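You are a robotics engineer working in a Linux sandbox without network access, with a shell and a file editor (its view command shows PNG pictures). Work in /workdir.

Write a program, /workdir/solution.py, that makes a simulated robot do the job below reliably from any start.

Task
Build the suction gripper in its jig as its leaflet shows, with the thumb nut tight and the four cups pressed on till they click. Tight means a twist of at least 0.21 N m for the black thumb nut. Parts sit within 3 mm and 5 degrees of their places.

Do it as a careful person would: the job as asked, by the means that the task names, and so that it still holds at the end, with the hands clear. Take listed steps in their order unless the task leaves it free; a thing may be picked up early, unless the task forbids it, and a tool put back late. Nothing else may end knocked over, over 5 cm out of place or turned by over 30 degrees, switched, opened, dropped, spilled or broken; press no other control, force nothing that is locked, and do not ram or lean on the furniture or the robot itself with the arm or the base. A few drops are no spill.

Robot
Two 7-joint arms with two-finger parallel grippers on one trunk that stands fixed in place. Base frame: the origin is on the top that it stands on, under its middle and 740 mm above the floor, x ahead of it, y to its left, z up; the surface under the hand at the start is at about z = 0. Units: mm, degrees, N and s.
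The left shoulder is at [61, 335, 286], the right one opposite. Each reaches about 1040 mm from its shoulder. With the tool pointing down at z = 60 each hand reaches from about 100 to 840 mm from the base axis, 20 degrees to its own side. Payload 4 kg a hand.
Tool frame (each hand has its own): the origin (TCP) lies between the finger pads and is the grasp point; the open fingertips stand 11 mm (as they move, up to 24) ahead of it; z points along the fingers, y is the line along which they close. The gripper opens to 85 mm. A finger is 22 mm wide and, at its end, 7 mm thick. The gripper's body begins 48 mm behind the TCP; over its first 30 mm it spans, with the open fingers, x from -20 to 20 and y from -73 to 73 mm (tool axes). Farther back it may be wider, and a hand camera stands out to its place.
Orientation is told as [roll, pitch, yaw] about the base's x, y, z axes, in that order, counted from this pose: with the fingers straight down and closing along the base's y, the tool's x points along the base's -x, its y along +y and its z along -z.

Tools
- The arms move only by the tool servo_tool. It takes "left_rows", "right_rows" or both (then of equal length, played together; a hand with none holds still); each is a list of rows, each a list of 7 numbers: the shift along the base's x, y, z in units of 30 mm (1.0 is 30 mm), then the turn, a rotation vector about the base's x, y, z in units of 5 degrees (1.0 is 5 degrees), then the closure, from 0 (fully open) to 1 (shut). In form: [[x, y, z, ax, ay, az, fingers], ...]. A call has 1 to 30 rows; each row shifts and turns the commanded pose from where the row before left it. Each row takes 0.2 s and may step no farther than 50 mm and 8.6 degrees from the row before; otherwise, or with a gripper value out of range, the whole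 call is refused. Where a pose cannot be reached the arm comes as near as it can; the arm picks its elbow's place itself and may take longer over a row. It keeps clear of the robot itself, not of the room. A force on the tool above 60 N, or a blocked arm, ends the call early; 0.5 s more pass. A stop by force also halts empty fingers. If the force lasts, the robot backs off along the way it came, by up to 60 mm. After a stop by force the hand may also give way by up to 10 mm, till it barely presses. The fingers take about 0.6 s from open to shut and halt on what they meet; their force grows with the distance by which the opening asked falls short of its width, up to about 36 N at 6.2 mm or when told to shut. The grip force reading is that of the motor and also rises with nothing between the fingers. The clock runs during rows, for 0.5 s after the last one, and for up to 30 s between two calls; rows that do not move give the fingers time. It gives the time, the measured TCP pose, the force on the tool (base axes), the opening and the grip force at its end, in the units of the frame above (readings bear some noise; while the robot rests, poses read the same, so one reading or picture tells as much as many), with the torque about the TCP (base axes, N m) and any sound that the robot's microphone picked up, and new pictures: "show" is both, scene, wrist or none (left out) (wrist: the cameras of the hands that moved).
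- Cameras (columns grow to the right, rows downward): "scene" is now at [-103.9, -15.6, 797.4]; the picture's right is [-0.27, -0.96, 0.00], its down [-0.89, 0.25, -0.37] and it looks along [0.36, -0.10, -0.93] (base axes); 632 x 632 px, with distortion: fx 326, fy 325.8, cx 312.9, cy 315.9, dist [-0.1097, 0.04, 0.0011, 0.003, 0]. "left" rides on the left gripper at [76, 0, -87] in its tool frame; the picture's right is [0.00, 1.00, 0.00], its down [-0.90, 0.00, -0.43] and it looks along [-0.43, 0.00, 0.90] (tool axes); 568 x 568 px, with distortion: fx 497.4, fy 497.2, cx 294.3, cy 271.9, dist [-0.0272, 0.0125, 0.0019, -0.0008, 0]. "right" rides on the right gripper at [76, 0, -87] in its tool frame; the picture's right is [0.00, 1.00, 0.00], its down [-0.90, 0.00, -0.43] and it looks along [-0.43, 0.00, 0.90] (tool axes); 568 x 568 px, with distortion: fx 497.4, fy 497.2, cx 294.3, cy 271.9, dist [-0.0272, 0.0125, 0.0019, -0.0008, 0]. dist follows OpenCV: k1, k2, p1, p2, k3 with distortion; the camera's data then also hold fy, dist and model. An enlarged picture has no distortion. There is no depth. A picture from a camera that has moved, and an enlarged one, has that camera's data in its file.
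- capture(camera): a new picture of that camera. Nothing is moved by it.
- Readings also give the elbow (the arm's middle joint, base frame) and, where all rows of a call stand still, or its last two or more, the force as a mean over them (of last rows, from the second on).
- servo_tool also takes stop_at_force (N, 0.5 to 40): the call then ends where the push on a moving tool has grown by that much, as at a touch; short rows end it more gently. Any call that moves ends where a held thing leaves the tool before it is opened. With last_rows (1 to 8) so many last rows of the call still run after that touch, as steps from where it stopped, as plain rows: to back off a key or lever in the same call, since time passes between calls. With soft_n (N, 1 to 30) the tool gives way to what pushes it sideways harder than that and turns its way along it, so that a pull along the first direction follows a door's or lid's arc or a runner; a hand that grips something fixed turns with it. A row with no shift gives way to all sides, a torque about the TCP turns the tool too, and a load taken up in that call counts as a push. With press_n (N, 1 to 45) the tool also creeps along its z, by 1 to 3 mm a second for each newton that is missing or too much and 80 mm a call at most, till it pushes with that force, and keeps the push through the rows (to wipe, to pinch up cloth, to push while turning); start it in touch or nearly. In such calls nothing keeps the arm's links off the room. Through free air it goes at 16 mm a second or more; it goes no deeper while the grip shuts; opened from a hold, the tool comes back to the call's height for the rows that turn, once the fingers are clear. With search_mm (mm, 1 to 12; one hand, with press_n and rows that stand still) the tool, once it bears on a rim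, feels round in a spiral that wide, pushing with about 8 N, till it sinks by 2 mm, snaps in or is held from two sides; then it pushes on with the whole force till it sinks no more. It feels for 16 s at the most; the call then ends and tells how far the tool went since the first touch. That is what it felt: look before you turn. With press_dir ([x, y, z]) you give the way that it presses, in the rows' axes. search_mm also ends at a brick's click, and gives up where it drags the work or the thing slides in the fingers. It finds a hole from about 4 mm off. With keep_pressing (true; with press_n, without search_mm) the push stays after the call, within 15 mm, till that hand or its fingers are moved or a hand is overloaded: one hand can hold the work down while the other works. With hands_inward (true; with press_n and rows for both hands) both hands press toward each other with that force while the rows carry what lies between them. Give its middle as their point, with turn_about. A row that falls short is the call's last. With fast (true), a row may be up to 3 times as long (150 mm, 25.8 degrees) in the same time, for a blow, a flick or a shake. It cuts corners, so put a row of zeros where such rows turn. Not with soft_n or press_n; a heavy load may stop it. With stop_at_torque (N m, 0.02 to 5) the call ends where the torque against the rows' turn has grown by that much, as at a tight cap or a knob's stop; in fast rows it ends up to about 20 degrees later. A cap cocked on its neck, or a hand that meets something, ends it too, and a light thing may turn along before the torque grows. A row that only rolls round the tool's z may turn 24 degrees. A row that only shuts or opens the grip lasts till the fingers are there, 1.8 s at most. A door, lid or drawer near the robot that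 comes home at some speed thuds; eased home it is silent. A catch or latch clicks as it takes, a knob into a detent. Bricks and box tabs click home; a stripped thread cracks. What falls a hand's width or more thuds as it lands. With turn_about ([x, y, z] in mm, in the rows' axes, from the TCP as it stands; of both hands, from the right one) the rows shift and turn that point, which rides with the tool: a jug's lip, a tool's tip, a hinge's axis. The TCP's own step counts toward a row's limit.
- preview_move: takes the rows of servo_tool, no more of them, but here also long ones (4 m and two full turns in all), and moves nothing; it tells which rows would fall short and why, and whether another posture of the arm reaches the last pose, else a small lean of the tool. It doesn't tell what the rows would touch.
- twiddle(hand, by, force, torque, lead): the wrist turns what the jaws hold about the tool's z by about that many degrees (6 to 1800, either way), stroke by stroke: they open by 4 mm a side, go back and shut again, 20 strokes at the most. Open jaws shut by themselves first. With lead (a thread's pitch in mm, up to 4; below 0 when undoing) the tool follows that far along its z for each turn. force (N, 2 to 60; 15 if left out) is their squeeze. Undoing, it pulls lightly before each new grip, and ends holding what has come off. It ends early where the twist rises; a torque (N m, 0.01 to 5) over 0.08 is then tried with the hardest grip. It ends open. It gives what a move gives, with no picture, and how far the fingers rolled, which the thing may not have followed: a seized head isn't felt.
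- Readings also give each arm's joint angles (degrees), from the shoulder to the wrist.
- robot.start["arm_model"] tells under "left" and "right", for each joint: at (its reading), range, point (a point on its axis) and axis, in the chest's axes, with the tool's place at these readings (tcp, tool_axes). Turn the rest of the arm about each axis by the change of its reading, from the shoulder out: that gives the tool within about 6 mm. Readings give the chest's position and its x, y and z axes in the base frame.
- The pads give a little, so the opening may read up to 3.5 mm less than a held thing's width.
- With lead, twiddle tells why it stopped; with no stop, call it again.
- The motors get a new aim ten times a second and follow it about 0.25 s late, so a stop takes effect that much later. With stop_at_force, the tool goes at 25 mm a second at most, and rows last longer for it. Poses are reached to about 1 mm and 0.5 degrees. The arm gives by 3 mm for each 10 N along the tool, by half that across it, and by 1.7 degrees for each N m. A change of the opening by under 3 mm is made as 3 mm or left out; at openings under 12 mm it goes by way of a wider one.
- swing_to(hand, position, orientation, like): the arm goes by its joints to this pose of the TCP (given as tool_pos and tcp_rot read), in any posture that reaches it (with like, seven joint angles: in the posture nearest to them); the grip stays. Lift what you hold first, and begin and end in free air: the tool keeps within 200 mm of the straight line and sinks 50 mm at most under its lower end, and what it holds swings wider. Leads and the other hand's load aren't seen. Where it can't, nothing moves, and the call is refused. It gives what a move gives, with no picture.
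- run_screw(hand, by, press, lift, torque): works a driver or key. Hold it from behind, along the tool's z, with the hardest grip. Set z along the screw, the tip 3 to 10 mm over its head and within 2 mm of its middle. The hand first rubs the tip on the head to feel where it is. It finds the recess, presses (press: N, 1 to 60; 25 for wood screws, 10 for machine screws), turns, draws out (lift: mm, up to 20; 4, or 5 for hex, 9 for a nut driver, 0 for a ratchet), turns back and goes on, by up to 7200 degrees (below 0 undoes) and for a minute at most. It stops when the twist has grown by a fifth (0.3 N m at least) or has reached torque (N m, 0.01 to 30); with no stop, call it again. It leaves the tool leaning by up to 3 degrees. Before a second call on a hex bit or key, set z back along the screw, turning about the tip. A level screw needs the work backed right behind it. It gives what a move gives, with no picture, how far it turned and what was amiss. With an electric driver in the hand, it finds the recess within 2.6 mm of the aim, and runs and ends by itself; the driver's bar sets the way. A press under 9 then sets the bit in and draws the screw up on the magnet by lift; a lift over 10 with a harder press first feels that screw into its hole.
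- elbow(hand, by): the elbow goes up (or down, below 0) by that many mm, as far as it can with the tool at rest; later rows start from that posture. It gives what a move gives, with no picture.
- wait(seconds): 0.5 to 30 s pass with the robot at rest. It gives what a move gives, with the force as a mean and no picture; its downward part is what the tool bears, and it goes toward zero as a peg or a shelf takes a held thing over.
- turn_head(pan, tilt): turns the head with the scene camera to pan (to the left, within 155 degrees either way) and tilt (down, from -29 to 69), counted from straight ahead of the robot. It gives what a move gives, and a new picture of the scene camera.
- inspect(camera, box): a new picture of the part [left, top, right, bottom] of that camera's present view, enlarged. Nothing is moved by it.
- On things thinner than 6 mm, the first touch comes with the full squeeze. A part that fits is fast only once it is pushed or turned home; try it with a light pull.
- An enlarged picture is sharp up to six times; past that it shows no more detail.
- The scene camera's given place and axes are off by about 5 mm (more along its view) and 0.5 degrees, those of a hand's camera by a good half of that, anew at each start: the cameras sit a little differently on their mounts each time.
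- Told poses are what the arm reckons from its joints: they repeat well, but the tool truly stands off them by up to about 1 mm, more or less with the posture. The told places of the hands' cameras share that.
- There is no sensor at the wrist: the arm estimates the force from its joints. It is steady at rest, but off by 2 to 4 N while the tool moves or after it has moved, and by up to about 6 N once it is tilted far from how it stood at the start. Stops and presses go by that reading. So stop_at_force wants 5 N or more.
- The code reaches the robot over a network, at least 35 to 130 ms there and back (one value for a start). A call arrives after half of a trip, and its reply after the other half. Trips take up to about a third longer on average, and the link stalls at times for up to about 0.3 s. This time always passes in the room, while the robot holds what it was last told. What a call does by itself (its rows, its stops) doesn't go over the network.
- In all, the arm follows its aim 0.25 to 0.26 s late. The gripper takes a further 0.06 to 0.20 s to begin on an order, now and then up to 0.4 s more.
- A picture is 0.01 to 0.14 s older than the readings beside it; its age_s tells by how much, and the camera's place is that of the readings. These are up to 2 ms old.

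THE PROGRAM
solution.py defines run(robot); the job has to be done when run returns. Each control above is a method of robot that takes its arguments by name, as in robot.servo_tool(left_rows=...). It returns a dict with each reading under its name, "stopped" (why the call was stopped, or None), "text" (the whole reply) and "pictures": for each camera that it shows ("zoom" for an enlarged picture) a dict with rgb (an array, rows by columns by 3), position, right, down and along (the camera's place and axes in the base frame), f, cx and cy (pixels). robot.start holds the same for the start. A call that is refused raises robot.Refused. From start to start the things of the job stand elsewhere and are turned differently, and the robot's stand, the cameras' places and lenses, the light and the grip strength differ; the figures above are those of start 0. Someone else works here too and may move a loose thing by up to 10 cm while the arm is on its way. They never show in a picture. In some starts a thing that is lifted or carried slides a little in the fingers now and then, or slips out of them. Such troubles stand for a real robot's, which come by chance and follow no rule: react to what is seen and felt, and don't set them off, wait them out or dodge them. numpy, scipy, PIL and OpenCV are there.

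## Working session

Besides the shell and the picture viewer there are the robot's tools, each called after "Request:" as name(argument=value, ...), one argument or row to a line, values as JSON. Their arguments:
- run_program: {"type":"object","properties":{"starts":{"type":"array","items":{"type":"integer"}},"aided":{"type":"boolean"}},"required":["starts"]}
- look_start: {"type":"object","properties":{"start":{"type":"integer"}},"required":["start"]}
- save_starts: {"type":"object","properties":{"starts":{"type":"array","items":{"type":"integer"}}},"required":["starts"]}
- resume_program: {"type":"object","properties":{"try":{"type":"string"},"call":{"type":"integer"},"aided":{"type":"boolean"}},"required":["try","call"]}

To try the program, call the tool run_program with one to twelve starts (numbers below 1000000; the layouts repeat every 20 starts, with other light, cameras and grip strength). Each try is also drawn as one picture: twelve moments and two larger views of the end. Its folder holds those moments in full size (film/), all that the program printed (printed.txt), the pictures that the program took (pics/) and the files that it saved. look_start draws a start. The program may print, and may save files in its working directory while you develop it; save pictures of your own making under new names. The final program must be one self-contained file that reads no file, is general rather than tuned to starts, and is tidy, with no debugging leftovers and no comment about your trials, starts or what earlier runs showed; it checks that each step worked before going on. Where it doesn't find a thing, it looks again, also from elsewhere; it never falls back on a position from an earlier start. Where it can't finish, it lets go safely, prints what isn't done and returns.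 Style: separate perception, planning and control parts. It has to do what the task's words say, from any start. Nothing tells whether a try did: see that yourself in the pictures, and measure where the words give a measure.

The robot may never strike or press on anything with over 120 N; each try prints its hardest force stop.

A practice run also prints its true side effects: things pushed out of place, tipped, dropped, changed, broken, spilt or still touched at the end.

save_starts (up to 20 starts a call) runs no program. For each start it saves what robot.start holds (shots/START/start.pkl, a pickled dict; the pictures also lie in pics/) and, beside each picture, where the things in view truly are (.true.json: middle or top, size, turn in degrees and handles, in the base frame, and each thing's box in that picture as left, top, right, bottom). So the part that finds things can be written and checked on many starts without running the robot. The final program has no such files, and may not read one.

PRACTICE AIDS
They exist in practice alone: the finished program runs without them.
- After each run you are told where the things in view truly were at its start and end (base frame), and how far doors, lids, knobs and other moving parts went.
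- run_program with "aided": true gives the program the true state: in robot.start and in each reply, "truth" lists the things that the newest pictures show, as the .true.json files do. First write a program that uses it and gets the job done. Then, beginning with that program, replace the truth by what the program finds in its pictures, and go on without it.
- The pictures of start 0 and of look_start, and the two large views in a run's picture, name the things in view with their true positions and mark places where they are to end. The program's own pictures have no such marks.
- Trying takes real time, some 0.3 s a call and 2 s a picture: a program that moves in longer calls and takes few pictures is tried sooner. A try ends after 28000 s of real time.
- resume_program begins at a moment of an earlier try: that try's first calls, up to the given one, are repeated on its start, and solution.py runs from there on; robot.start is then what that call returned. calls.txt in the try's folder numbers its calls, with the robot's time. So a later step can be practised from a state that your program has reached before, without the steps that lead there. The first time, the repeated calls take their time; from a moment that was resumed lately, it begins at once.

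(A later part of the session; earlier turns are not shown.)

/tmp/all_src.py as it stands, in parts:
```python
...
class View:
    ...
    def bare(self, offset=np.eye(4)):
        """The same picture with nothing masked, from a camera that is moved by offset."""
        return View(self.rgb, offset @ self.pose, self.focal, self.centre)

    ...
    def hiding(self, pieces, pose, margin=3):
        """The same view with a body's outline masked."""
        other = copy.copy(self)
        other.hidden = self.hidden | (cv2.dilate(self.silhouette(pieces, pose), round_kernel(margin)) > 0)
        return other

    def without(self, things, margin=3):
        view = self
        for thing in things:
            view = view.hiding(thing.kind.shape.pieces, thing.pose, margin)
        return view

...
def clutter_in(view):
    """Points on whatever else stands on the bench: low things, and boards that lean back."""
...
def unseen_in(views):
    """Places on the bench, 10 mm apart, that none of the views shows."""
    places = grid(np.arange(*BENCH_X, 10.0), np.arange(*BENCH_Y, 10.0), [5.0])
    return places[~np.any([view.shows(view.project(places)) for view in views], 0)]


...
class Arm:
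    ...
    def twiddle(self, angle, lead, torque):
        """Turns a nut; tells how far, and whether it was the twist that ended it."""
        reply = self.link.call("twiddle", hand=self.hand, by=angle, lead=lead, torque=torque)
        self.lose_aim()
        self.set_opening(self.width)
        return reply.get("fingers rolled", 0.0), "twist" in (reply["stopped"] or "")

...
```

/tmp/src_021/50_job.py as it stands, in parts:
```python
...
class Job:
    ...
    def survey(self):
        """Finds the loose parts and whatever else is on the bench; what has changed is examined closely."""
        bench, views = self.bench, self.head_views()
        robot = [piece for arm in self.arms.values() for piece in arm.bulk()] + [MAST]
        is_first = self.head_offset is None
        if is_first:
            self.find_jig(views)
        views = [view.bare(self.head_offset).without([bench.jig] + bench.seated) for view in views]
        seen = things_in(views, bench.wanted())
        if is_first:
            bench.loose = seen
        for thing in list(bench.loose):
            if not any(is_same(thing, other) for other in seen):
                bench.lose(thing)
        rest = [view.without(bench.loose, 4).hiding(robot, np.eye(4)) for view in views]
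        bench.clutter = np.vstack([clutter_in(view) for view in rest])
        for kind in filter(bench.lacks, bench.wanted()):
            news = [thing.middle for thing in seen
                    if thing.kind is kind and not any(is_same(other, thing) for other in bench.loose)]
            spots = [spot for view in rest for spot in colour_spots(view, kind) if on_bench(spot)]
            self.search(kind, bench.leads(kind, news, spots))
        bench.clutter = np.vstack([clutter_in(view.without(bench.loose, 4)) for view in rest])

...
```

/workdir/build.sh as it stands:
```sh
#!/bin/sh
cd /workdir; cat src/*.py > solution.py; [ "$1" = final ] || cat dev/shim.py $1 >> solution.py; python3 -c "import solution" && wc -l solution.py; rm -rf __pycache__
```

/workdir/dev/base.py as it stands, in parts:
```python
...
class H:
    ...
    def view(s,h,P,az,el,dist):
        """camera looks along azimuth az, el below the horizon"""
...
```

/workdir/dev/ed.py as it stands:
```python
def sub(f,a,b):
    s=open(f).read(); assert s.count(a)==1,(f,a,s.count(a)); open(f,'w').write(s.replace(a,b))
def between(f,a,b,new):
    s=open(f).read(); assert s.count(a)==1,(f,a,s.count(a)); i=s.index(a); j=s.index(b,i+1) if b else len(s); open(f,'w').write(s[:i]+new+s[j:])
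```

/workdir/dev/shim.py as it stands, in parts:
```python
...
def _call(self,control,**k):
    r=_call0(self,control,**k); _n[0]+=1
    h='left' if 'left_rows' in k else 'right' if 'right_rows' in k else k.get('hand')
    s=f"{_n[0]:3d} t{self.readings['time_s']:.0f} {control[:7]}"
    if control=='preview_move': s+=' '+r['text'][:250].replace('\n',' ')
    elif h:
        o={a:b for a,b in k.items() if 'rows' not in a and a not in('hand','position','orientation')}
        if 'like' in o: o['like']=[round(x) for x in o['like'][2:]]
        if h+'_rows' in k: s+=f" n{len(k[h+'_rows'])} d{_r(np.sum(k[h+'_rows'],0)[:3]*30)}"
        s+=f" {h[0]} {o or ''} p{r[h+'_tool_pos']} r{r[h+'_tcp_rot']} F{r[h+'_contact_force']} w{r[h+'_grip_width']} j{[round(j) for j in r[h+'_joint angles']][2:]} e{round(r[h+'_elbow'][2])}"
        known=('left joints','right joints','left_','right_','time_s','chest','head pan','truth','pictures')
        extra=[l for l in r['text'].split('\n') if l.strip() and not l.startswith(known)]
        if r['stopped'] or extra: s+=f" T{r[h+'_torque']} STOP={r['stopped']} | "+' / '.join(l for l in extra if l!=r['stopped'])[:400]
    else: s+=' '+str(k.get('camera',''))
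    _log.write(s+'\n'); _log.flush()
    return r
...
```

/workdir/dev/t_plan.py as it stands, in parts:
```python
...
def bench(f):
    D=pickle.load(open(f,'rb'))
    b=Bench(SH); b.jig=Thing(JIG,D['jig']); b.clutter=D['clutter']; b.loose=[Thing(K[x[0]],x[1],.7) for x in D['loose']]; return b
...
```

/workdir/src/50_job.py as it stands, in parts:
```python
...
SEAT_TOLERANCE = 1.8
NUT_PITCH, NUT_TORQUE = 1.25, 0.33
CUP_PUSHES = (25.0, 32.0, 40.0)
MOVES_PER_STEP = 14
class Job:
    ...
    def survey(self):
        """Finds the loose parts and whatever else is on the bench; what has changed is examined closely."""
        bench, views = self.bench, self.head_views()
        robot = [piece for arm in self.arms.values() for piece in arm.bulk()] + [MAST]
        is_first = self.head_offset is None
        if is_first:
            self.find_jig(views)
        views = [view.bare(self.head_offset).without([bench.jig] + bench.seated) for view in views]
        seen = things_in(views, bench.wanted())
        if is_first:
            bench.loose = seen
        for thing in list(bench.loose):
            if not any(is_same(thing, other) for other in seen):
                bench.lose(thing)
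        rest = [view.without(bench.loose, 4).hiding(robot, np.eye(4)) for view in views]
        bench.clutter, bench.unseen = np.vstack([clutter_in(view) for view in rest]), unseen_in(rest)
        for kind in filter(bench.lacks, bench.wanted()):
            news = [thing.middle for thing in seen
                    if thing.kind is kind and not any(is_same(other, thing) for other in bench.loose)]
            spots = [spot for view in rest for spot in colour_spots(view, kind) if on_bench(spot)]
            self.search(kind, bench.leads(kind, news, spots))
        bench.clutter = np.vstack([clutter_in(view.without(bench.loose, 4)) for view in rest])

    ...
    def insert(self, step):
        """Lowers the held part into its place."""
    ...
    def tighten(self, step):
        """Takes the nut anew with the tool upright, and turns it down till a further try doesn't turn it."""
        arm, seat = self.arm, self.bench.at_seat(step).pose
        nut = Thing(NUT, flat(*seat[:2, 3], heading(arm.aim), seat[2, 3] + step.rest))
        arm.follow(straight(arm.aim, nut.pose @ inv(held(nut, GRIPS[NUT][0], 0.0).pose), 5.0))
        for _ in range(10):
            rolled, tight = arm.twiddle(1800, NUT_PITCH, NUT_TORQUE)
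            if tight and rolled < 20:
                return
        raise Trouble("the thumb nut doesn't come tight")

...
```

Request:
resume_program(
  try="026_start21",
  call=224,
  aided=true,
)

```text
start 21: the program ran to its end; ended at 667 s after 73 calls; force stops 0; side effects: grip thumb nut is still touched; picture: runs/028_start21/film.png
truly, at the start (base frame, mm): gripper hub middle [172.0, -62.0, 31.0], turned -74.0 degrees; brass cup holder middle [297.0, -347.0, 23.0], turned 97.0 degrees; brass cup holder middle [455.0, -175.0, 23.0], turned 65.0 degrees; brass cup holder middle [201.0, -249.0, 23.0], turned -74.0 degrees; brass cup holder middle [436.0, -66.0, 23.0], turned 15.0 degrees; long blue arm middle [342.0, 216.0, 7.0], turned 137.0 degrees; short black arm middle [219.0, 91.0, 7.0], turned 158.0 degrees; clamp disc middle [478.0, 77.0, 5.0], turned -48.0 degrees; black thumb nut middle [109.0, -82.0, 7.0], turned 80.0 degrees; red suction cup middle [365.0, 117.0, 15.0], turned -162.0 degrees; red suction cup middle [279.0, -229.0, 15.0], turned -141.0 degrees; red suction cup middle [377.0, -315.0, 15.0], turned -161.0 degrees; red suction cup middle [366.0, -184.0, 15.0], turned 59.0 degrees; black top cover middle [405.0, -420.0, 9.0], turned 180.0 degrees; gripper leaflet middle [634.0, -50.0, 133.0], turned -90.0 degrees; green light insert middle [305.0, -440.0, 16.0], turned 180.0 degrees
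truly, at the end (base frame, mm): gripper hub middle [320.0, -50.0, 41.0], turned -89.0 degrees; brass cup holder middle [370.0, -50.0, 33.0], turned 171.0 degrees; brass cup holder middle [270.0, -50.0, 33.0], turned 80.0 degrees; brass cup holder middle [320.0, 16.0, 33.0], turned -44.0 degrees; brass cup holder middle [320.0, -116.0, 33.0], turned 0.0 degrees; long blue arm middle [320.0, -50.0, 39.0], turned 91.0 degrees; short black arm middle [320.0, -50.0, 39.0], turned -179.0 degrees; clamp disc middle [320.0, -50.0, 50.0], turned -46.0 degrees; black thumb nut middle [320.0, -50.0, 62.0], turned 81.0 degrees; red suction cup middle [365.0, 117.0, 15.0], turned -162.0 degrees; red suction cup middle [279.0, -229.0, 15.0], turned -141.0 degrees; red suction cup middle [377.0, -315.0, 15.0], turned -161.0 degrees; red suction cup middle [366.0, -184.0, 15.0], turned 59.0 degrees; gripper leaflet middle [634.0, -50.0, 133.0], turned -90.0 degrees; orange lens middle [395.0, -520.0, 26.0], turned 180.0 degrees; black terminal base middle [285.0, -530.0, 21.0], turned 180.0 degrees
free [(-28.7, 0.04), (-26.7, 0.08), (-24.5, 0.1), (-26.7, 0.09), (-28.6, 0.12), (-30.5, 0.14)]
shut (-30.5, 0.14, 77.0, -179.0)
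undo (-29.2, -0.09, 77.0, -179.0) (-26.9, -0.17, 78.0, -179.0) (-25.4, -0.18, 78.0, -179.0) (-23.3, -0.19, 80.0, -179.0) (-21.1, -0.17, 82.0, -179.0) (-19.3, -0.14, 84.0, -179.0) (-16.9, -0.08, 86.0, -179.0) (-15.1, -0.01, 88.0, -179.0) (-13.2, -0.06, 90.0, -179.0) (-10.9, -0.06, 92.0, -179.0) (-5.9, -0.05, 97.0, -179.0) (-0.8, -0.06, 102.0, -179.0) (4.0, -0.03, 107.0, -179.0) (9.4, 0.09, 113.0, -179.0) (14.2, 0.15, 118.0, -179.0) (19.2, 0.11, 123.0, -179.0) (24.1, 0.02, 127.0, -179.0) (29.4, 0.07, 133.0, -179.0) (34.4, 0.07, 138.0, -179.0) (39.2, 0.05, 143.0, -179.0) (44.3, 0.07, 148.0, -179.0) (49.3, 0.05, 153.0, -179.0)
tighten (44.4, -0.07, 148.0, -179.0) (39.4, -0.14, 143.0, -179.0) (34.5, 0.01, 138.0, -179.0) (29.3, 0.03, 133.0, -179.0) (24.3, 0.11, 128.0, -179.0) (19.5, 0.02, 123.0, -180.0) (14.6, 0.05, 118.0, 180.0) (9.7, 0.11, 113.0, 180.0) (4.5, 0.12, 108.0, 180.0) (-0.3, 0.19, 103.0, 180.0) (-2.3, 0.18, 101.0, 180.0) (-4.2, 0.2, 99.0, 180.0) (-6.2, 0.26, 97.0, 180.0) (-8.4, 0.26, 95.0, 180.0) (-10.2, 0.32, 94.0, 180.0) (-12.2, 0.41, 92.0, 180.0) (-14.1, 0.35, 90.0, 180.0) (-16.1, 0.31, 89.0, 180.0) (-18.0, 0.4, 87.0, 180.0) (-19.9, 0.4, 86.0, 180.0) (-21.9, 0.39, 84.0, 180.0) (-24.0, 0.4, 82.0, 180.0) (-26.0, 0.4, 81.0, 180.0) (-27.9, 0.37, 79.0, 180.0) (-29.9, 0.38, 78.0, 180.0) (-31.9, 0.39, 76.0, 180.0) (-33.7, 0.46, 75.0, 180.0) (-35.5, 0.54, 74.0, 180.0) (-38.0, 0.51, 73.0, 180.0) (-40.0, 0.47, 73.0, 180.0) (-42.0, 0.56, 73.0, 180.0) (-44.0, 0.5, 72.0, 180.0)
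undo (-42.9, 0.07, 73.0, -179.0) (-40.9, -0.07, 74.0, -179.0) (-39.2, -0.03, 74.0, -179.0) (-36.9, -0.01, 74.0, -179.0) (-34.9, 0.05, 74.0, -179.0) (-32.8, -0.09, 75.0, -179.0) (-31.2, -0.16, 75.0, -179.0) (-29.1, -0.23, 75.0, -179.0) (-27.2, -0.29, 76.0, -179.0) (-25.4, -0.3, 77.0, -179.0) (-23.2, -0.28, 79.0, -179.0) (-21.0, -0.28, 81.0, -179.0)
```

```bash
cd /workdir; grep twiddle runs/024_start17/log.txt | cut -c1-330; head -5 runs/024_start17/calls.txt | cut -c1-200; ls runs/024_start17; grep -h twiddle runs/01[5-9]*/log.txt runs/02[01]*/log.txt | sed -E 's/.*rolled: ?(-?[0-9.]+).*/\1/' | tr '\n' ' ' | sed -E 's/ 9([1-9][0-9])/\n9\1/g'
```

```text
262 t547 twiddle r {'by': 1800, 'lead': 1.25, 'torque': 0.33} p[320.4, -50.1, 86.2] r[0.1, -0.2, 5.0] F[0.8, 0.7, 1.0] w41.2 j[59, 118, -47, 49, -175] e605 T[-0.23, 0.25, 0.04] STOP=None | fingers rolled: 940.0 / strokes: 6
263 t619 twiddle r {'by': 1800, 'lead': 1.25, 'torque': 0.33} p[319.6, -50.4, 82.8] r[0.6, 0.4, 4.6] F[0.7, 0.0, 2.0] w41.2 j[56, 118, -46, 48, -176] e609 T[-0.03, 0.13, -0.02] STOP=None | fingers rolled: 900.0 / strokes: 6
264 t658 twiddle r {'by': 1800, 'lead': 1.25, 'torque': 0.33} p[320.1, -50.8, 82.7] r[0.0, -0.4, 75.1] F[1.4, 1.2, 1.8] w41.6 j[35, 118, -30, 38, -122] e640 T[-0.31, 0.41, -0.01] STOP=the twist at the wrist rose to the torque asked for | fingers rolled: 322.0 / strokes: 4 / stopped: the twist at the wrist rose to the torque aske
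265 t672 twiddle r {'by': 1800, 'lead': 1.25, 'torque': 0.33} p[320.1, -50.4, 82.7] r[-0.5, -0.4, 102.9] F[0.5, 1.5, 0.5] w41.6 j[27, 118, -24, 36, -100] e646 T[-0.37, 0.21, -0.05] STOP=the twist at the wrist rose to the torque asked for | fingers rolled: 27.0 / strokes: 2 / stopped: the twist at the wrist rose to the torque ask
266 t686 twiddle r {'by': 1800, 'lead': 1.25, 'torque': 0.33} p[319.9, -50.0, 82.7] r[-0.7, 0.2, 131.1] F[1.1, 0.2, 1.1] w41.6 j[20, 118, -17, 34, -79] e650 T[-0.03, 0.27, -0.03] STOP=the twist at the wrist rose to the torque asked for | fingers rolled: 27.0 / strokes: 2 / stopped: the twist at the wrist rose to the torque asked
267 t698 twiddle r {'by': 1800, 'lead': 1.25, 'torque': 0.33} p[320.0, -50.0, 82.8] r[-0.5, 0.0, 103.2] F[-0.1, 0.7, 0.7] w41.6 j[28, 118, -23, 36, -101] e646 T[-0.27, 0.1, 0.1] STOP=the twist at the wrist rose to the torque asked for | fingers rolled: 11.0 / strokes: 2 / stopped: the twist at the wrist rose to the torque asked 
1 1.2 s servo_tool
2 4.9 s servo_tool
3 8.3 s servo_tool
4 11.2 s swing_to
5 12.3 s turn_head
calls.txt
film
film.png
fits.pkl
log.txt
pics
printed.txt
solution.py
survey28.pkl
survey98.pkl
920.0 900.0 322.0 2.0
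930.0 720.0 502.0 27.0 11.0
940.0 900.0 322.0 2.0
950.0 900.0 322.0 1.0 1030.0
920.0 219.0 2.0
930.0 900.0 322.0 2.0
930.0
910.0 312.0 2.0 1010.0 900.0 277.0 2.0
940.0 900.0 322.0 12.0
940.0 900.0 322.0 2.0 
```

```bash
cd /workdir; python3 - <<'EOF'
import sys; sys.path.insert(0,'dev')
from ed import *
f='src/50_job.py'
sub(f,"NUT_PITCH, NUT_TORQUE = 1.25, 0.33\n","NUT_PITCH = 1.25\nNUT_TORQUES = (0.34,) * 7 + (0.29,) * 3     # N m; the lower one for fingers that slip before the higher\n")
sub(f,'''        for _ in range(10):
            rolled, tight = arm.twiddle(1800, NUT_PITCH, NUT_TORQUE)''','''        for torque in NUT_TORQUES:
            rolled, tight = arm.twiddle(1800, NUT_PITCH, torque)''')
sub(f,'''        views = [view.bare(self.head_offset).without([bench.jig] + bench.seated) for view in views]
''','''        bench.unseen = unseen_in([view.bare(self.head_offset).hiding(robot, np.eye(4)) for view in views])
        views = [view.bare(self.head_offset).without([bench.jig] + bench.seated) for view in views]
''')
sub(f,'''        bench.clutter, bench.unseen = np.vstack([clutter_in(view) for view in rest]), unseen_in(rest)
''','''        bench.clutter = np.vstack([clutter_in(view) for view in rest])
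''')
f='dev/shim.py'
sub(f,"w{r[h+'_grip_width']} j","w{r[h+'_grip_width']} g{r[h+'_grip_force']:.0f} j")
EOF
./build.sh
```

```text
2209 solution.py
```

Request:
run_program(
  starts=[24,25,26,27,28,29,30,31,32,33],
)

```text
start 24: the program ran to its end; ended at 980 s after 410 calls; force stops 0; side effects: none; picture: runs/029_start24/film.png
truly, at the start (base frame, mm): gripper hub middle [481.0, 130.0, 31.0], turned -57.0 degrees; brass cup holder middle [291.0, -274.0, 23.0], turned -133.0 degrees; brass cup holder middle [301.0, -342.0, 23.0], turned -113.0 degrees; brass cup holder middle [336.0, -231.0, 23.0], turned 74.0 degrees; brass cup holder middle [454.0, -249.0, 23.0], turned -92.0 degrees; long blue arm middle [273.0, 154.0, 7.0], turned -78.0 degrees; short black arm middle [389.0, 185.0, 7.0], turned 98.0 degrees; clamp disc middle [487.0, -153.0, 5.0], turned -24.0 degrees; black thumb nut middle [116.0, -253.0, 7.0], turned 153.0 degrees; red suction cup middle [201.0, 149.0, 15.0], turned 108.0 degrees; red suction cup middle [158.0, -20.0, 15.0], turned 174.0 degrees; red suction cup middle [485.0, 0.0, 15.0], turned 78.0 degrees; red suction cup middle [225.0, -231.0, 15.0], turned 71.0 degrees; gripper leaflet middle [634.0, -50.0, 133.0], turned -90.0 degrees; black top cover middle [405.0, -420.0, 9.0], turned 180.0 degrees; green light insert middle [305.0, -440.0, 16.0], turned 180.0 degrees
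truly, at the end (base frame, mm): gripper hub middle [320.0, -50.0, 41.0], turned -90.0 degrees; brass cup holder middle [320.0, 16.0, 33.0], turned -98.0 degrees; brass cup holder middle [370.0, -50.0, 33.0], turned -113.0 degrees; brass cup holder middle [320.0, -116.0, 33.0], turned 77.0 degrees; long blue arm middle [320.0, -50.0, 39.0], turned -90.0 degrees; short black arm middle [320.0, -50.0, 39.0], turned 0.0 degrees; clamp disc middle [319.0, -50.0, 50.0], turned 17.0 degrees; black thumb nut middle [320.0, -50.0, 62.0], turned 45.0 degrees; red suction cup middle [370.0, -50.0, 62.0], turned 60.0 degrees; red suction cup middle [320.0, 16.0, 62.0], turned 172.0 degrees; red suction cup middle [270.0, -50.0, 62.0], turned 118.0 degrees; red suction cup middle [320.0, -116.0, 62.0], turned 75.0 degrees; orange lens middle [395.0, -520.0, 26.0], turned 180.0 degrees; black terminal base middle [285.0, -530.0, 21.0], turned 180.0 degrees; red light insert middle [445.0, -610.0, 16.0], turned 180.0 degrees; green light insert middle [305.0, -440.0, 16.0], turned 180.0 degrees

start 25: the program ran to its end; ended at 1275 s after 589 calls; force stops 0; side effects: none; picture: runs/029_start25/film.png
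truly, at the start (base frame, mm): gripper hub middle [179.0, 22.0, 31.0], turned -46.0 degrees; brass cup holder middle [291.0, -145.0, 23.0], turned 87.0 degrees; brass cup holder middle [473.0, -110.0, 23.0], turned 54.0 degrees; brass cup holder middle [426.0, -60.0, 23.0], turned -133.0 degrees; brass cup holder middle [490.0, -170.0, 23.0], turned -5.0 degrees; long blue arm middle [375.0, 327.0, 7.0], turned 0.0 degrees; short black arm middle [370.0, 217.0, 7.0], turned 4.0 degrees; clamp disc middle [131.0, 151.0, 5.0], turned -175.0 degrees; black thumb nut middle [403.0, -178.0, 7.0], turned -78.0 degrees; red suction cup middle [303.0, -231.0, 15.0], turned 146.0 degrees; red suction cup middle [483.0, 13.0, 15.0], turned -157.0 degrees; red suction cup middle [120.0, -141.0, 15.0], turned -112.0 degrees; red suction cup middle [186.0, -104.0, 15.0], turned 70.0 degrees; gripper leaflet middle [634.0, 50.0, 133.0], turned -90.0 degrees; black top cover middle [405.0, -320.0, 9.0], turned 180.0 degrees; orange lens middle [395.0, -420.0, 26.0], turned 180.0 degrees
truly, at the end (base frame, mm): gripper hub middle [320.0, 50.0, 41.0], turned -91.0 degrees; brass cup holder middle [370.0, 50.0, 33.0], turned 111.0 degrees; brass cup holder middle [320.0, -16.0, 33.0], turned 44.0 degrees; brass cup holder middle [320.0, 116.0, 33.0], turned -133.0 degrees; long blue arm middle [320.0, 50.0, 39.0], turned -90.0 degrees; short black arm middle [320.0, 50.0, 39.0], turned 1.0 degrees; clamp disc middle [320.0, 50.0, 50.0], turned 148.0 degrees; black thumb nut middle [320.0, 50.0, 62.0], turned -79.0 degrees; red suction cup middle [370.0, 50.0, 62.0], turned -168.0 degrees; red suction cup middle [270.0, 50.0, 62.0], turned -113.0 degrees; red suction cup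 middle [320.0, 116.0, 62.0], turned -96.0 degrees; red suction cup middle [320.0, -16.0, 62.0], turned 70.0 degrees; red light insert middle [445.0, -510.0, 16.0], turned 180.0 degrees; orange lens middle [395.0, -420.0, 26.0], turned 180.0 degrees; black terminal base middle [285.0, -430.0, 21.0], turned 180.0 degrees; stack light leaflet middle [633.0, -570.0, 133.0], turned -90.0 degrees

start 26: the program ran to its end; ended at 713 s after 301 calls; force stops 0; side effects: none; picture: runs/029_start26/film.png
truly, at the start (base frame, mm): gripper hub middle [91.0, 56.0, 31.0], turned -174.0 degrees; brass cup holder middle [300.0, -354.0, 23.0], turned -113.0 degrees; brass cup holder middle [149.0, -116.0, 23.0], turned 19.0 degrees; brass cup holder middle [351.0, -377.0, 23.0], turned 177.0 degrees; brass cup holder middle [346.0, -269.0, 23.0], turned 175.0 degrees; long blue arm middle [171.0, 205.0, 7.0], turned -43.0 degrees; short black arm middle [433.0, -114.0, 7.0], turned -83.0 degrees; clamp disc middle [472.0, 138.0, 5.0], turned -36.0 degrees; black thumb nut middle [391.0, -233.0, 7.0], turned -23.0 degrees; red suction cup middle [336.0, 253.0, 15.0], turned 180.0 degrees; red suction cup middle [200.0, 31.0, 15.0], turned -122.0 degrees; red suction cup middle [125.0, -237.0, 15.0], turned 49.0 degrees; red suction cup middle [187.0, -57.0, 15.0], turned -18.0 degrees; gripper leaflet middle [634.0, -50.0, 133.0], turned -90.0 degrees; black top cover middle [405.0, -420.0, 9.0], turned 180.0 degrees; green light insert middle [305.0, -440.0, 16.0], turned 180.0 degrees
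truly, at the end (base frame, mm): gripper hub middle [320.0, -50.0, 41.0], turned -90.0 degrees; brass cup holder middle [370.0, -50.0, 33.0], turned -98.0 degrees; brass cup holder middle [320.0, 16.0, 33.0], turned 49.0 degrees; brass cup holder middle [320.0, -116.0, 33.0], turned 175.0 degrees; long blue arm middle [320.0, -50.0, 39.0], turned -90.0 degrees; short black arm middle [320.0, -50.0, 39.0], turned -179.0 degrees; clamp disc middle [321.0, -50.0, 50.0], turned -36.0 degrees; black thumb nut middle [320.0, -50.0, 62.0], turned -23.0 degrees; red suction cup middle [370.0, -50.0, 62.0], turned 134.0 degrees; red suction cup middle [270.0, -50.0, 62.0], turned -92.0 degrees; red suction cup middle [320.0, 16.0, 62.0], turned 79.0 degrees; red suction cup middle [320.0, -116.0, 62.0], turned -3.0 degrees; orange lens middle [395.0, -520.0, 26.0], turned 180.0 degrees; black terminal base middle [285.0, -530.0, 21.0], turned 180.0 degrees; red light insert middle [445.0, -610.0, 16.0], turned 180.0 degrees; green light insert middle [305.0, -440.0, 16.0], turned 180.0 degrees

start 27: the program ran to its end; ended at 834 s after 340 calls; force stops 0; side effects: none; picture: runs/029_start27/film.png
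truly, at the start (base frame, mm): gripper hub middle [173.0, 248.0, 31.0], turned 71.0 degrees; brass cup holder middle [430.0, 40.0, 23.0], turned 179.0 degrees; brass cup holder middle [304.0, -205.0, 23.0], turned 55.0 degrees; brass cup holder middle [189.0, -264.0, 23.0], turned -61.0 degrees; brass cup holder middle [494.0, -174.0, 23.0], turned 173.0 degrees; long blue arm middle [318.0, 216.0, 7.0], turned -19.0 degrees; short black arm middle [453.0, 179.0, 7.0], turned -108.0 degrees; clamp disc middle [207.0, 116.0, 5.0], turned 15.0 degrees; black thumb nut middle [168.0, -35.0, 7.0], turned -64.0 degrees; red suction cup middle [515.0, -123.0, 15.0], turned -151.0 degrees; red suction cup middle [465.0, -236.0, 15.0], turned 17.0 degrees; red suction cup middle [88.0, 48.0, 15.0], turned 125.0 degrees; red suction cup middle [408.0, -123.0, 15.0], turned -171.0 degrees; gripper leaflet middle [626.0, 164.0, 133.0], turned -91.0 degrees; black top cover middle [405.0, -320.0, 9.0], turned 180.0 degrees; orange lens middle [395.0, -420.0, 26.0], turned 180.0 degrees
truly, at the end (base frame, mm): gripper hub middle [320.0, 50.0, 41.0], turned 90.0 degrees; brass cup holder middle [320.0, -16.0, 33.0], turned 163.0 degrees; brass cup holder middle [320.0, 116.0, 33.0], turned 85.0 degrees; brass cup holder middle [370.0, 50.0, 33.0], turned -16.0 degrees; long blue arm middle [320.0, 49.0, 39.0], turned 90.0 degrees; short black arm middle [320.0, 49.0, 39.0], turned -179.0 degrees; clamp disc middle [320.0, 50.0, 50.0], turned 0.0 degrees; black thumb nut middle [320.0, 50.0, 62.0], turned -64.0 degrees; red suction cup middle [270.0, 50.0, 62.0], turned -137.0 degrees; red suction cup middle [370.0, 50.0, 62.0], turned 18.0 degrees; red suction cup middle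 [320.0, 116.0, 62.0], turned 155.0 degrees; red suction cup middle [320.0, -16.0, 62.0], turned -126.0 degrees; red light insert middle [445.0, -510.0, 16.0], turned 180.0 degrees; orange lens middle [395.0, -420.0, 26.0], turned 180.0 degrees; black terminal base middle [285.0, -430.0, 21.0], turned 180.0 degrees; stack light leaflet middle [633.0, -570.0, 133.0], turned -90.0 degrees

start 28: the program ran to its end; ended at 998 s after 413 calls; force stops 0; side effects: none; picture: runs/029_start28/film.png
truly, at the start (base frame, mm): gripper hub middle [388.0, -182.0, 31.0], turned 0.0 degrees; brass cup holder middle [240.0, -197.0, 23.0], turned -53.0 degrees; brass cup holder middle [293.0, -259.0, 23.0], turned 153.0 degrees; brass cup holder middle [172.0, -35.0, 23.0], turned -76.0 degrees; brass cup holder middle [226.0, -248.0, 23.0], turned 115.0 degrees; long blue arm middle [323.0, 175.0, 7.0], turned -134.0 degrees; short black arm middle [183.0, 124.0, 7.0], turned -65.0 degrees; clamp disc middle [442.0, -35.0, 5.0], turned 16.0 degrees; black thumb nut middle [463.0, -294.0, 7.0], turned 102.0 degrees; red suction cup middle [259.0, -342.0, 15.0], turned -116.0 degrees; red suction cup middle [329.0, 73.0, 15.0], turned 117.0 degrees; red suction cup middle [157.0, -145.0, 15.0], turned 92.0 degrees; red suction cup middle [57.0, -191.0, 15.0], turned -64.0 degrees; gripper leaflet middle [584.0, -50.0, 133.0], turned -90.0 degrees; orange lens middle [345.0, -520.0, 26.0], turned 180.0 degrees; black top cover middle [355.0, -420.0, 9.0], turned 180.0 degrees
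truly, at the end (base frame, mm): gripper hub middle [270.0, -50.0, 41.0], turned 90.0 degrees; brass cup holder middle [320.0, -50.0, 33.0], turned -162.0 degrees; brass cup holder middle [270.0, -116.0, 33.0], turned 115.0 degrees; long blue arm middle [270.0, -50.0, 39.0], turned -90.0 degrees; short black arm middle [270.0, -50.0, 39.0], turned -180.0 degrees; clamp disc middle [270.0, -50.0, 50.0], turned 0.0 degrees; black thumb nut middle [270.0, -50.0, 62.0], turned 114.0 degrees; red suction cup middle [320.0, -50.0, 62.0], turned -56.0 degrees; red suction cup middle [220.0, -50.0, 62.0], turned 42.0 degrees; red suction cup middle [270.0, -116.0, 62.0], turned 107.0 degrees; red suction cup middle [270.0, 16.0, 62.0], turned -4.0 degrees; orange lens middle [345.0, -520.0, 26.0], turned 180.0 degrees; red light insert middle [395.0, -610.0, 16.0], turned 180.0 degrees; black terminal base middle [235.0, -530.0, 21.0], turned 180.0 degrees; green light insert middle [255.0, -440.0, 16.0], turned 180.0 degrees; stack light leaflet middle [583.0, -670.0, 133.0], turned -90.0 degrees

start 29: the program ran to its end; ended at 723 s after 291 calls; force stops 0; side effects: none; picture: runs/029_start29/film.png
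truly, at the start (base frame, mm): gripper hub middle [410.0, 86.0, 31.0], turned 159.0 degrees; brass cup holder middle [124.0, 85.0, 23.0], turned -173.0 degrees; brass cup holder middle [410.0, -25.0, 23.0], turned 150.0 degrees; brass cup holder middle [130.0, 22.0, 23.0], turned 54.0 degrees; brass cup holder middle [164.0, 93.0, 23.0], turned -59.0 degrees; long blue arm middle [279.0, 209.0, 7.0], turned -87.0 degrees; short black arm middle [343.0, 239.0, 7.0], turned 79.0 degrees; clamp disc middle [207.0, 209.0, 5.0], turned 7.0 degrees; black thumb nut middle [259.0, -157.0, 7.0], turned -80.0 degrees; red suction cup middle [418.0, -148.0, 15.0], turned 144.0 degrees; red suction cup middle [146.0, -126.0, 15.0], turned -61.0 degrees; red suction cup middle [136.0, -66.0, 15.0], turned -139.0 degrees; red suction cup middle [339.0, -243.0, 15.0], turned 85.0 degrees; gripper leaflet middle [562.0, 50.0, 133.0], turned -89.0 degrees; black top cover middle [355.0, -370.0, 9.0], turned 180.0 degrees; orange lens middle [345.0, -470.0, 26.0], turned 180.0 degrees
truly, at the end (base frame, mm): gripper hub middle [270.0, 0.0, 41.0], turned 90.0 degrees; brass cup holder middle [270.0, -66.0, 33.0], turned 157.0 degrees; brass cup holder middle [320.0, 0.0, 33.0], turned 135.0 degrees; brass cup holder middle [270.0, 66.0, 33.0], turned 49.0 degrees; long blue arm middle [270.0, 0.0, 39.0], turned -90.0 degrees; short black arm middle [270.0, 0.0, 39.0], turned 0.0 degrees; clamp disc middle [270.0, 0.0, 50.0], turned -8.0 degrees; black thumb nut middle [270.0, 0.0, 62.0], turned -93.0 degrees; red suction cup middle [220.0, 0.0, 62.0], turned -171.0 degrees; red suction cup middle [270.0, -66.0, 62.0], turned -61.0 degrees; red suction cup middle [270.0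, 66.0, 62.0], turned -139.0 degrees; red suction cup middle [320.0, 0.0, 62.0], turned 130.0 degrees; orange lens middle [345.0, -470.0, 26.0], turned 180.0 degrees; red light insert middle [395.0, -560.0, 16.0], turned 180.0 degrees; black terminal base middle [235.0, -480.0, 21.0], turned 180.0 degrees; stack light leaflet middle [583.0, -620.0, 133.0], turned -90.0 degrees

start 30: the program ran to its end; ended at 825 s after 337 calls; force stops 0; side effects: none; picture: runs/029_start30/film.png
truly, at the start (base frame, mm): gripper hub middle [384.0, 212.0, 31.0], turned -152.0 degrees; brass cup holder middle [386.0, 128.0, 23.0], turned -161.0 degrees; brass cup holder middle [346.0, -344.0, 23.0], turned -96.0 degrees; brass cup holder middle [362.0, -215.0, 23.0], turned 37.0 degrees; brass cup holder middle [287.0, -197.0, 23.0], turned 93.0 degrees; long blue arm middle [144.0, -4.0, 7.0], turned -31.0 degrees; short black arm middle [468.0, -9.0, 7.0], turned -70.0 degrees; clamp disc middle [270.0, 181.0, 5.0], turned 8.0 degrees; black thumb nut middle [321.0, -151.0, 7.0], turned 88.0 degrees; red suction cup middle [110.0, 200.0, 15.0], turned -124.0 degrees; red suction cup middle [228.0, -235.0, 15.0], turned 37.0 degrees; red suction cup middle [447.0, -151.0, 15.0], turned 134.0 degrees; red suction cup middle [379.0, -148.0, 15.0], turned -162.0 degrees; black top cover middle [405.0, -370.0, 9.0], turned 180.0 degrees; gripper leaflet middle [622.0, -16.0, 133.0], turned -91.0 degrees; orange lens middle [395.0, -470.0, 26.0], turned 180.0 degrees
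truly, at the end (base frame, mm): gripper hub middle [320.0, 0.0, 41.0], turned -90.0 degrees; brass cup holder middle [370.0, -1.0, 33.0], turned 169.0 degrees; brass cup holder middle [320.0, -66.0, 33.0], turned -52.0 degrees; brass cup holder middle [320.0, 66.0, 33.0], turned 109.0 degrees; long blue arm middle [319.0, 0.0, 39.0], turned -90.0 degrees; short black arm middle [320.0, 0.0, 39.0], turned -179.0 degrees; clamp disc middle [319.0, 0.0, 50.0], turned -6.0 degrees; black thumb nut middle [320.0, 0.0, 62.0], turned 73.0 degrees; red suction cup middle [320.0, 66.0, 62.0], turned -153.0 degrees; red suction cup middle [320.0, -66.0, 62.0], turned 38.0 degrees; red suction cup middle [370.0, -1.0, 62.0], turned 163.0 degrees; red suction cup middle [270.0, 0.0, 62.0], turned -117.0 degrees; orange lens middle [395.0, -470.0, 26.0], turned 180.0 degrees; black terminal base middle [285.0, -480.0, 21.0], turned 180.0 degrees; red light insert middle [445.0, -560.0, 16.0], turned 180.0 degrees; green light insert middle [305.0, -390.0, 16.0], turned 180.0 degrees

start 31: the program ran to its end; ended at 8997 s after 4429 calls; force stops 0; side effects: none; picture: runs/029_start31/film.png
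truly, at the start (base frame, mm): gripper hub middle [367.0, 196.0, 31.0], turned 25.0 degrees; brass cup holder middle [259.0, -262.0, 23.0], turned -175.0 degrees; brass cup holder middle [320.0, -242.0, 23.0], turned -146.0 degrees; brass cup holder middle [445.0, -304.0, 23.0], turned 44.0 degrees; brass cup holder middle [477.0, -235.0, 23.0], turned -173.0 degrees; long blue arm middle [142.0, 9.0, 7.0], turned 180.0 degrees; short black arm middle [393.0, 85.0, 7.0], turned 26.0 degrees; clamp disc middle [249.0, 67.0, 5.0], turned -89.0 degrees; black thumb nut middle [416.0, -245.0, 7.0], turned -108.0 degrees; red suction cup middle [95.0, -105.0, 15.0], turned -70.0 degrees; red suction cup middle [430.0, -152.0, 15.0], turned 3.0 degrees; red suction cup middle [232.0, -351.0, 15.0], turned -168.0 degrees; red suction cup middle [494.0, -386.0, 15.0], turned 105.0 degrees; gripper leaflet middle [634.0, -100.0, 133.0], turned -90.0 degrees; black top cover middle [405.0, -470.0, 9.0], turned 180.0 degrees; green light insert middle [305.0, -490.0, 16.0], turned 180.0 degrees
truly, at the end (base frame, mm): gripper hub middle [320.0, -100.0, 41.0], turned 90.0 degrees; brass cup holder middle [320.0, -34.0, 33.0], turned -160.0 degrees; brass cup holder middle [320.0, -166.0, 33.0], turned -146.0 degrees; long blue arm middle [320.0, -100.0, 39.0], turned 91.0 degrees; short black arm middle [319.0, -100.0, 39.0], turned 1.0 degrees; clamp disc middle [320.0, -99.0, 51.0], turned -118.0 degrees; black thumb nut middle [320.0, -100.0, 69.0], turned -117.0 degrees; red suction cup middle [95.0, -105.0, 15.0], turned -70.0 degrees; red suction cup middle [430.0, -152.0, 15.0], turned 3.0 degrees; red suction cup middle [232.0, -351.0, 15.0], turned -168.0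 degrees; red suction cup middle [494.0, -386.0, 15.0], turned 105.0 degrees; orange lens middle [395.0, -570.0, 26.0], turned 180.0 degrees; black terminal base middle [285.0, -580.0, 21.0], turned 180.0 degrees; green light insert middle [305.0, -490.0, 16.0], turned 180.0 degrees; red light insert middle [445.0, -660.0, 16.0], turned 180.0 degrees; black top cover middle [405.0, -470.0, 9.0], turned 180.0 degrees

start 32: the program ran to its end; ended at 844 s after 350 calls; force stops 0; side effects: none; picture: runs/029_start32/film.png
truly, at the start (base frame, mm): gripper hub middle [141.0, -87.0, 31.0], turned -144.0 degrees; brass cup holder middle [165.0, -186.0, 23.0], turned 156.0 degrees; brass cup holder middle [404.0, -414.0, 23.0], turned -156.0 degrees; brass cup holder middle [365.0, 80.0, 23.0], turned -155.0 degrees; brass cup holder middle [209.0, -158.0, 23.0], turned -146.0 degrees; long blue arm middle [404.0, 17.0, 7.0], turned 3.0 degrees; short black arm middle [107.0, 72.0, 7.0], turned 70.0 degrees; clamp disc middle [458.0, -212.0, 5.0], turned 5.0 degrees; black thumb nut middle [293.0, -270.0, 7.0], turned -66.0 degrees; red suction cup middle [473.0, 150.0, 15.0], turned -45.0 degrees; red suction cup middle [219.0, -63.0, 15.0], turned -127.0 degrees; red suction cup middle [339.0, -394.0, 15.0], turned 136.0 degrees; red suction cup middle [529.0, -270.0, 15.0], turned -69.0 degrees; gripper leaflet middle [622.0, 2.0, 133.0], turned -90.0 degrees; black top cover middle [405.0, -470.0, 9.0], turned 180.0 degrees; green light insert middle [305.0, -490.0, 16.0], turned 180.0 degrees
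truly, at the end (base frame, mm): gripper hub middle [320.0, -100.0, 41.0], turned -90.0 degrees; brass cup holder middle [320.0, -34.0, 33.0], turned -173.0 degrees; brass cup holder middle [370.0, -100.0, 33.0], turned -103.0 degrees; brass cup holder middle [270.0, -100.0, 33.0], turned -140.0 degrees; brass cup holder middle [320.0, -166.0, 33.0], turned -131.0 degrees; long blue arm middle [320.0, -100.0, 39.0], turned -89.0 degrees; short black arm middle [320.0, -100.0, 39.0], turned 0.0 degrees; clamp disc middle [320.0, -100.0, 50.0], turned 35.0 degrees; black thumb nut middle [320.0, -100.0, 62.0], turned -80.0 degrees; red suction cup middle [270.0, -100.0, 62.0], turned -34.0 degrees; red suction cup middle [320.0, -34.0, 62.0], turned 157.0 degrees; red suction cup middle [370.0, -100.0, 62.0], turned 166.0 degrees; red suction cup middle [320.0, -166.0, 62.0], turned -54.0 degrees; orange lens middle [395.0, -570.0, 26.0], turned 180.0 degrees; black terminal base middle [285.0, -580.0, 21.0], turned 180.0 degrees; green light insert middle [305.0, -490.0, 16.0], turned 180.0 degrees

start 33: the program ran to its end; ended at 715 s after 290 calls; force stops 0; side effects: none; picture: runs/029_start33/film.png
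truly, at the start (base frame, mm): gripper hub middle [273.0, 173.0, 31.0], turned 62.0 degrees; brass cup holder middle [365.0, -231.0, 23.0], turned -153.0 degrees; brass cup holder middle [195.0, -260.0, 23.0], turned 14.0 degrees; brass cup holder middle [484.0, -172.0, 23.0], turned 89.0 degrees; brass cup holder middle [308.0, -268.0, 23.0], turned -82.0 degrees; long blue arm middle [404.0, 255.0, 7.0], turned 120.0 degrees; short black arm middle [393.0, 124.0, 7.0], turned 161.0 degrees; clamp disc middle [266.0, 286.0, 5.0], turned 33.0 degrees; black thumb nut middle [170.0, -37.0, 7.0], turned -75.0 degrees; red suction cup middle [396.0, -132.0, 15.0], turned -150.0 degrees; red suction cup middle [166.0, 42.0, 15.0], turned 107.0 degrees; red suction cup middle [330.0, -150.0, 15.0], turned -157.0 degrees; red suction cup middle [147.0, -124.0, 15.0], turned 43.0 degrees; gripper leaflet middle [634.0, 0.0, 133.0], turned -90.0 degrees; black top cover middle [405.0, -370.0, 9.0], turned -180.0 degrees; green light insert middle [305.0, -390.0, 16.0], turned -180.0 degrees
truly, at the end (base frame, mm): gripper hub middle [320.0, 0.0, 41.0], turned 90.0 degrees; brass cup holder middle [320.0, 66.0, 33.0], turned 50.0 degrees; brass cup holder middle [370.0, 0.0, 33.0], turned 118.0 degrees; brass cup holder middle [320.0, -66.0, 33.0], turned -68.0 degrees; long blue arm middle [320.0, 0.0, 39.0], turned 90.0 degrees; short black arm middle [320.0, 0.0, 39.0], turned -180.0 degrees; clamp disc middle [320.0, 0.0, 50.0], turned 18.0 degrees; black thumb nut middle [320.0, 0.0, 62.0], turned -121.0 degrees; red suction cup middle [370.0, 0.0, 62.0], turned -105.0 degrees; red suction cup middle [320.0, 66.0, 62.0], turned 105.0 degrees; red suction cup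 middle [270.0, 0.0, 62.0], turned -112.0 degrees; red suction cup middle [320.0, -66.0, 62.0], turned 43.0 degrees; orange lens middle [395.0, -470.0, 26.0], turned -180.0 degrees; black terminal base middle [285.0, -480.0, 21.0], turned -180.0 degrees; red light insert middle [445.0, -560.0, 16.0], turned -180.0 degrees; green light insert middle [305.0, -390.0, 16.0], turned -180.0 degrees
```

```bash
cd /workdir; python3 dev/ev.py 029 | cut -c1-200 | awk '/=====/{n=0} {n++; if(n<26) print}'; for r in runs/029*; do echo -n "${r: -2}: "; grep twiddle $r/log.txt | head -12| sed -E 's/.* p\[[^,]*, [^,]*, ([0-9.]+)\].*STOP=(.*) \|.*rolled: ?(-?[0-9.]+).*/z\1 r\3/' | tr '\n' ';' | cut -c1-200; grep -o ' g[0-9]* ' $r/log.txt | tr -d ' g' | sort -n | tail -1; done | paste - -
```

```text
===== 029_start24
223 SEARCH GAP [-1,0.4,6.9]
262 HELD cup s0.57 moved[0.2,0,-4.6] [-0,1.7,0] t1.7
283 HELD cup s0.23 moved[-8.6,-0.1,1.2] [0,21.6,-0] t21.4
287 HELD cup s0.16 moved[0.1,-0.1,0] [0,-0,-0] t0.0
287 cup: the cup isn't in the hand as it should be
295 HELD cup s0.20 moved[-0.1,-0,0] [0,0,-0] t0.2
322 LOC cup s0.78 [178.3,173.1,15.5] t1
338 HELD cup s0.28 moved[-2,0.5,-7] [0,18.7,0] t18.6
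342 HELD cup s0.27 moved[-0.1,0.1,-0] [-0,-0,0] t0.1
342 cup: the cup has slid too far in the hand
348 HELD cup s0.27 moved[0.3,0.2,0] [0,-0,0] t0.4
410 cpu 72
===== 029_start25
56 holder: the part has slipped out of the right hand
88 LOC holder NONE TNone
105 LOC holder s0.63 [311,-118.5,10.1] t92
173 TAKE holder [311,-119,10] t92 left c9 p30 > t0 p-62
182 AGAIN holder GONE
182 holder: the holder isn't where it was
217 LOC holder s0.65 [366.4,-116.7,9.7] t91
217 TAKE holder [366,-117,10] t91 right c8 p30 > t0 p-61
269 holder: the part has slipped out of the right hand
292 LOC holder s0.63 [387.5,194,10.4] t90
292 TAKE holder [387,194,10] t90 left c3 p0 > t90 p0
323 TAKE holder [430,-100,10] t90 left c8 p-50 > t0 p40
431 disc: the part has slipped out of the right hand
463 LOC disc s0.86 [130.7,153.5,4.5] t1
576 HELD cup s0.76 moved[-0.9,0.9,-3.1] [0,-1.1,0.1] t1.2
589 cpu 146
===== 029_start26
301 cpu 44
===== 029_start27
197 AGAIN nut GONE
197 nut: the nut isn't where it was
228 LOC nut s0.80 [166.5,26.9,7.5] t0
340 cpu 57
===== 029_start28
32 AGAIN hub GONE
32 hub: the hub isn't where it was
62 LOC hub s0.67 [371.6,-261.9,31.6] t1
184 HELD larm s0.85 moved[0.5,-0.1,3.7] [-0,-3.5,-0.1] t3.6
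206 sarm: the part has slipped out of the right hand
238 LOC sarm s0.77 [207.9,93.7,13.1] t5
238 TAKE sarm [208,94,13] t5 right c119 p0 seat
251 sarm: the sarm has slid too far in the hand
413 cpu 152
===== 029_start29
291 cpu 56
===== 029_start30
146 AGAIN larm GONE
146 larm: the larm isn't where it was
176 LOC larm s0.85 [122.3,85.3,7.1] t0
249 SEARCH GAP [-1,-0.7,6.7]
337 cpu 85
===== 029_start31
207 nut: the part has slipped out of the right hand
239 LOC nut s0.86 [414.2,-247.2,7.6] t1
259 SEARCH GAP [-1,1,7.1]
261 nut: the right arm didn't get to its aim: it fell short
282 LOC nut NONE TNone
299 LOC nut NONE TNone
320 LOC nut NONE TNone
340 LOC nut NONE TNone
358 LOC nut NONE TNone
358 MISSING
383 LOC nut NONE TNone
402 LOC nut NONE TNone
416 LOC nut NONE TNone
429 LOC nut NONE TNone
449 LOC nut NONE TNone
466 LOC nut NONE TNone
487 LOC nut NONE TNone
505 LOC nut NONE TNone
528 LOC nut NONE TNone
546 LOC nut NONE TNone
565 LOC nut NONE TNone
577 LOC nut NONE TNone
596 LOC nut NONE TNone
616 LOC nut NONE TNone
===== 029_start32
277 AGAIN cup GONE
277 cup: the cup isn't where it was
298 LOC cup s0.80 [398.9,126.4,15.2] t1
350 cpu 64
===== 029_start33
290 cpu 46
24: z83.3 r960.0;z81.0 r900.0;z79.3 r321.0;z79.1 r23.0;z79.1 r23.0;z79.0 r2.0;	30
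25: z86.1 r930.0;z85.2 r900.0;z85.1 r322.0;z84.9 r2.0;	32
26: z85.6 r940.0;z83.7 r900.0;z81.6 r321.0;z81.5 r2.0;	30
27: z87.0 r940.0;z83.4 r900.0;z82.6 r322.0;z82.8 r28.0;z83.2 r27.0;z83.7 r27.0;z83.8 r11.0;	24
28: z86.5 r1030.0;z84.5 r900.0;z84.3 r244.0;z84.6 r2.0;	32
29: z86.6 r940.0;z84.4 r900.0;z83.3 r361.0;z83.4 r2.0;	25
30: z84.9 r930.0;z83.9 r900.0;z83.6 r328.0;z83.7 r2.0;	42
31: 42	32: z86.5 r920.0;z85.3 r900.0;z84.8 r361.0;z85.1 r3.0;
29	33: z87.5 r940.0;z88.2 r900.0;z88.8 r322.0;z88.6 r2.0;
30	
```

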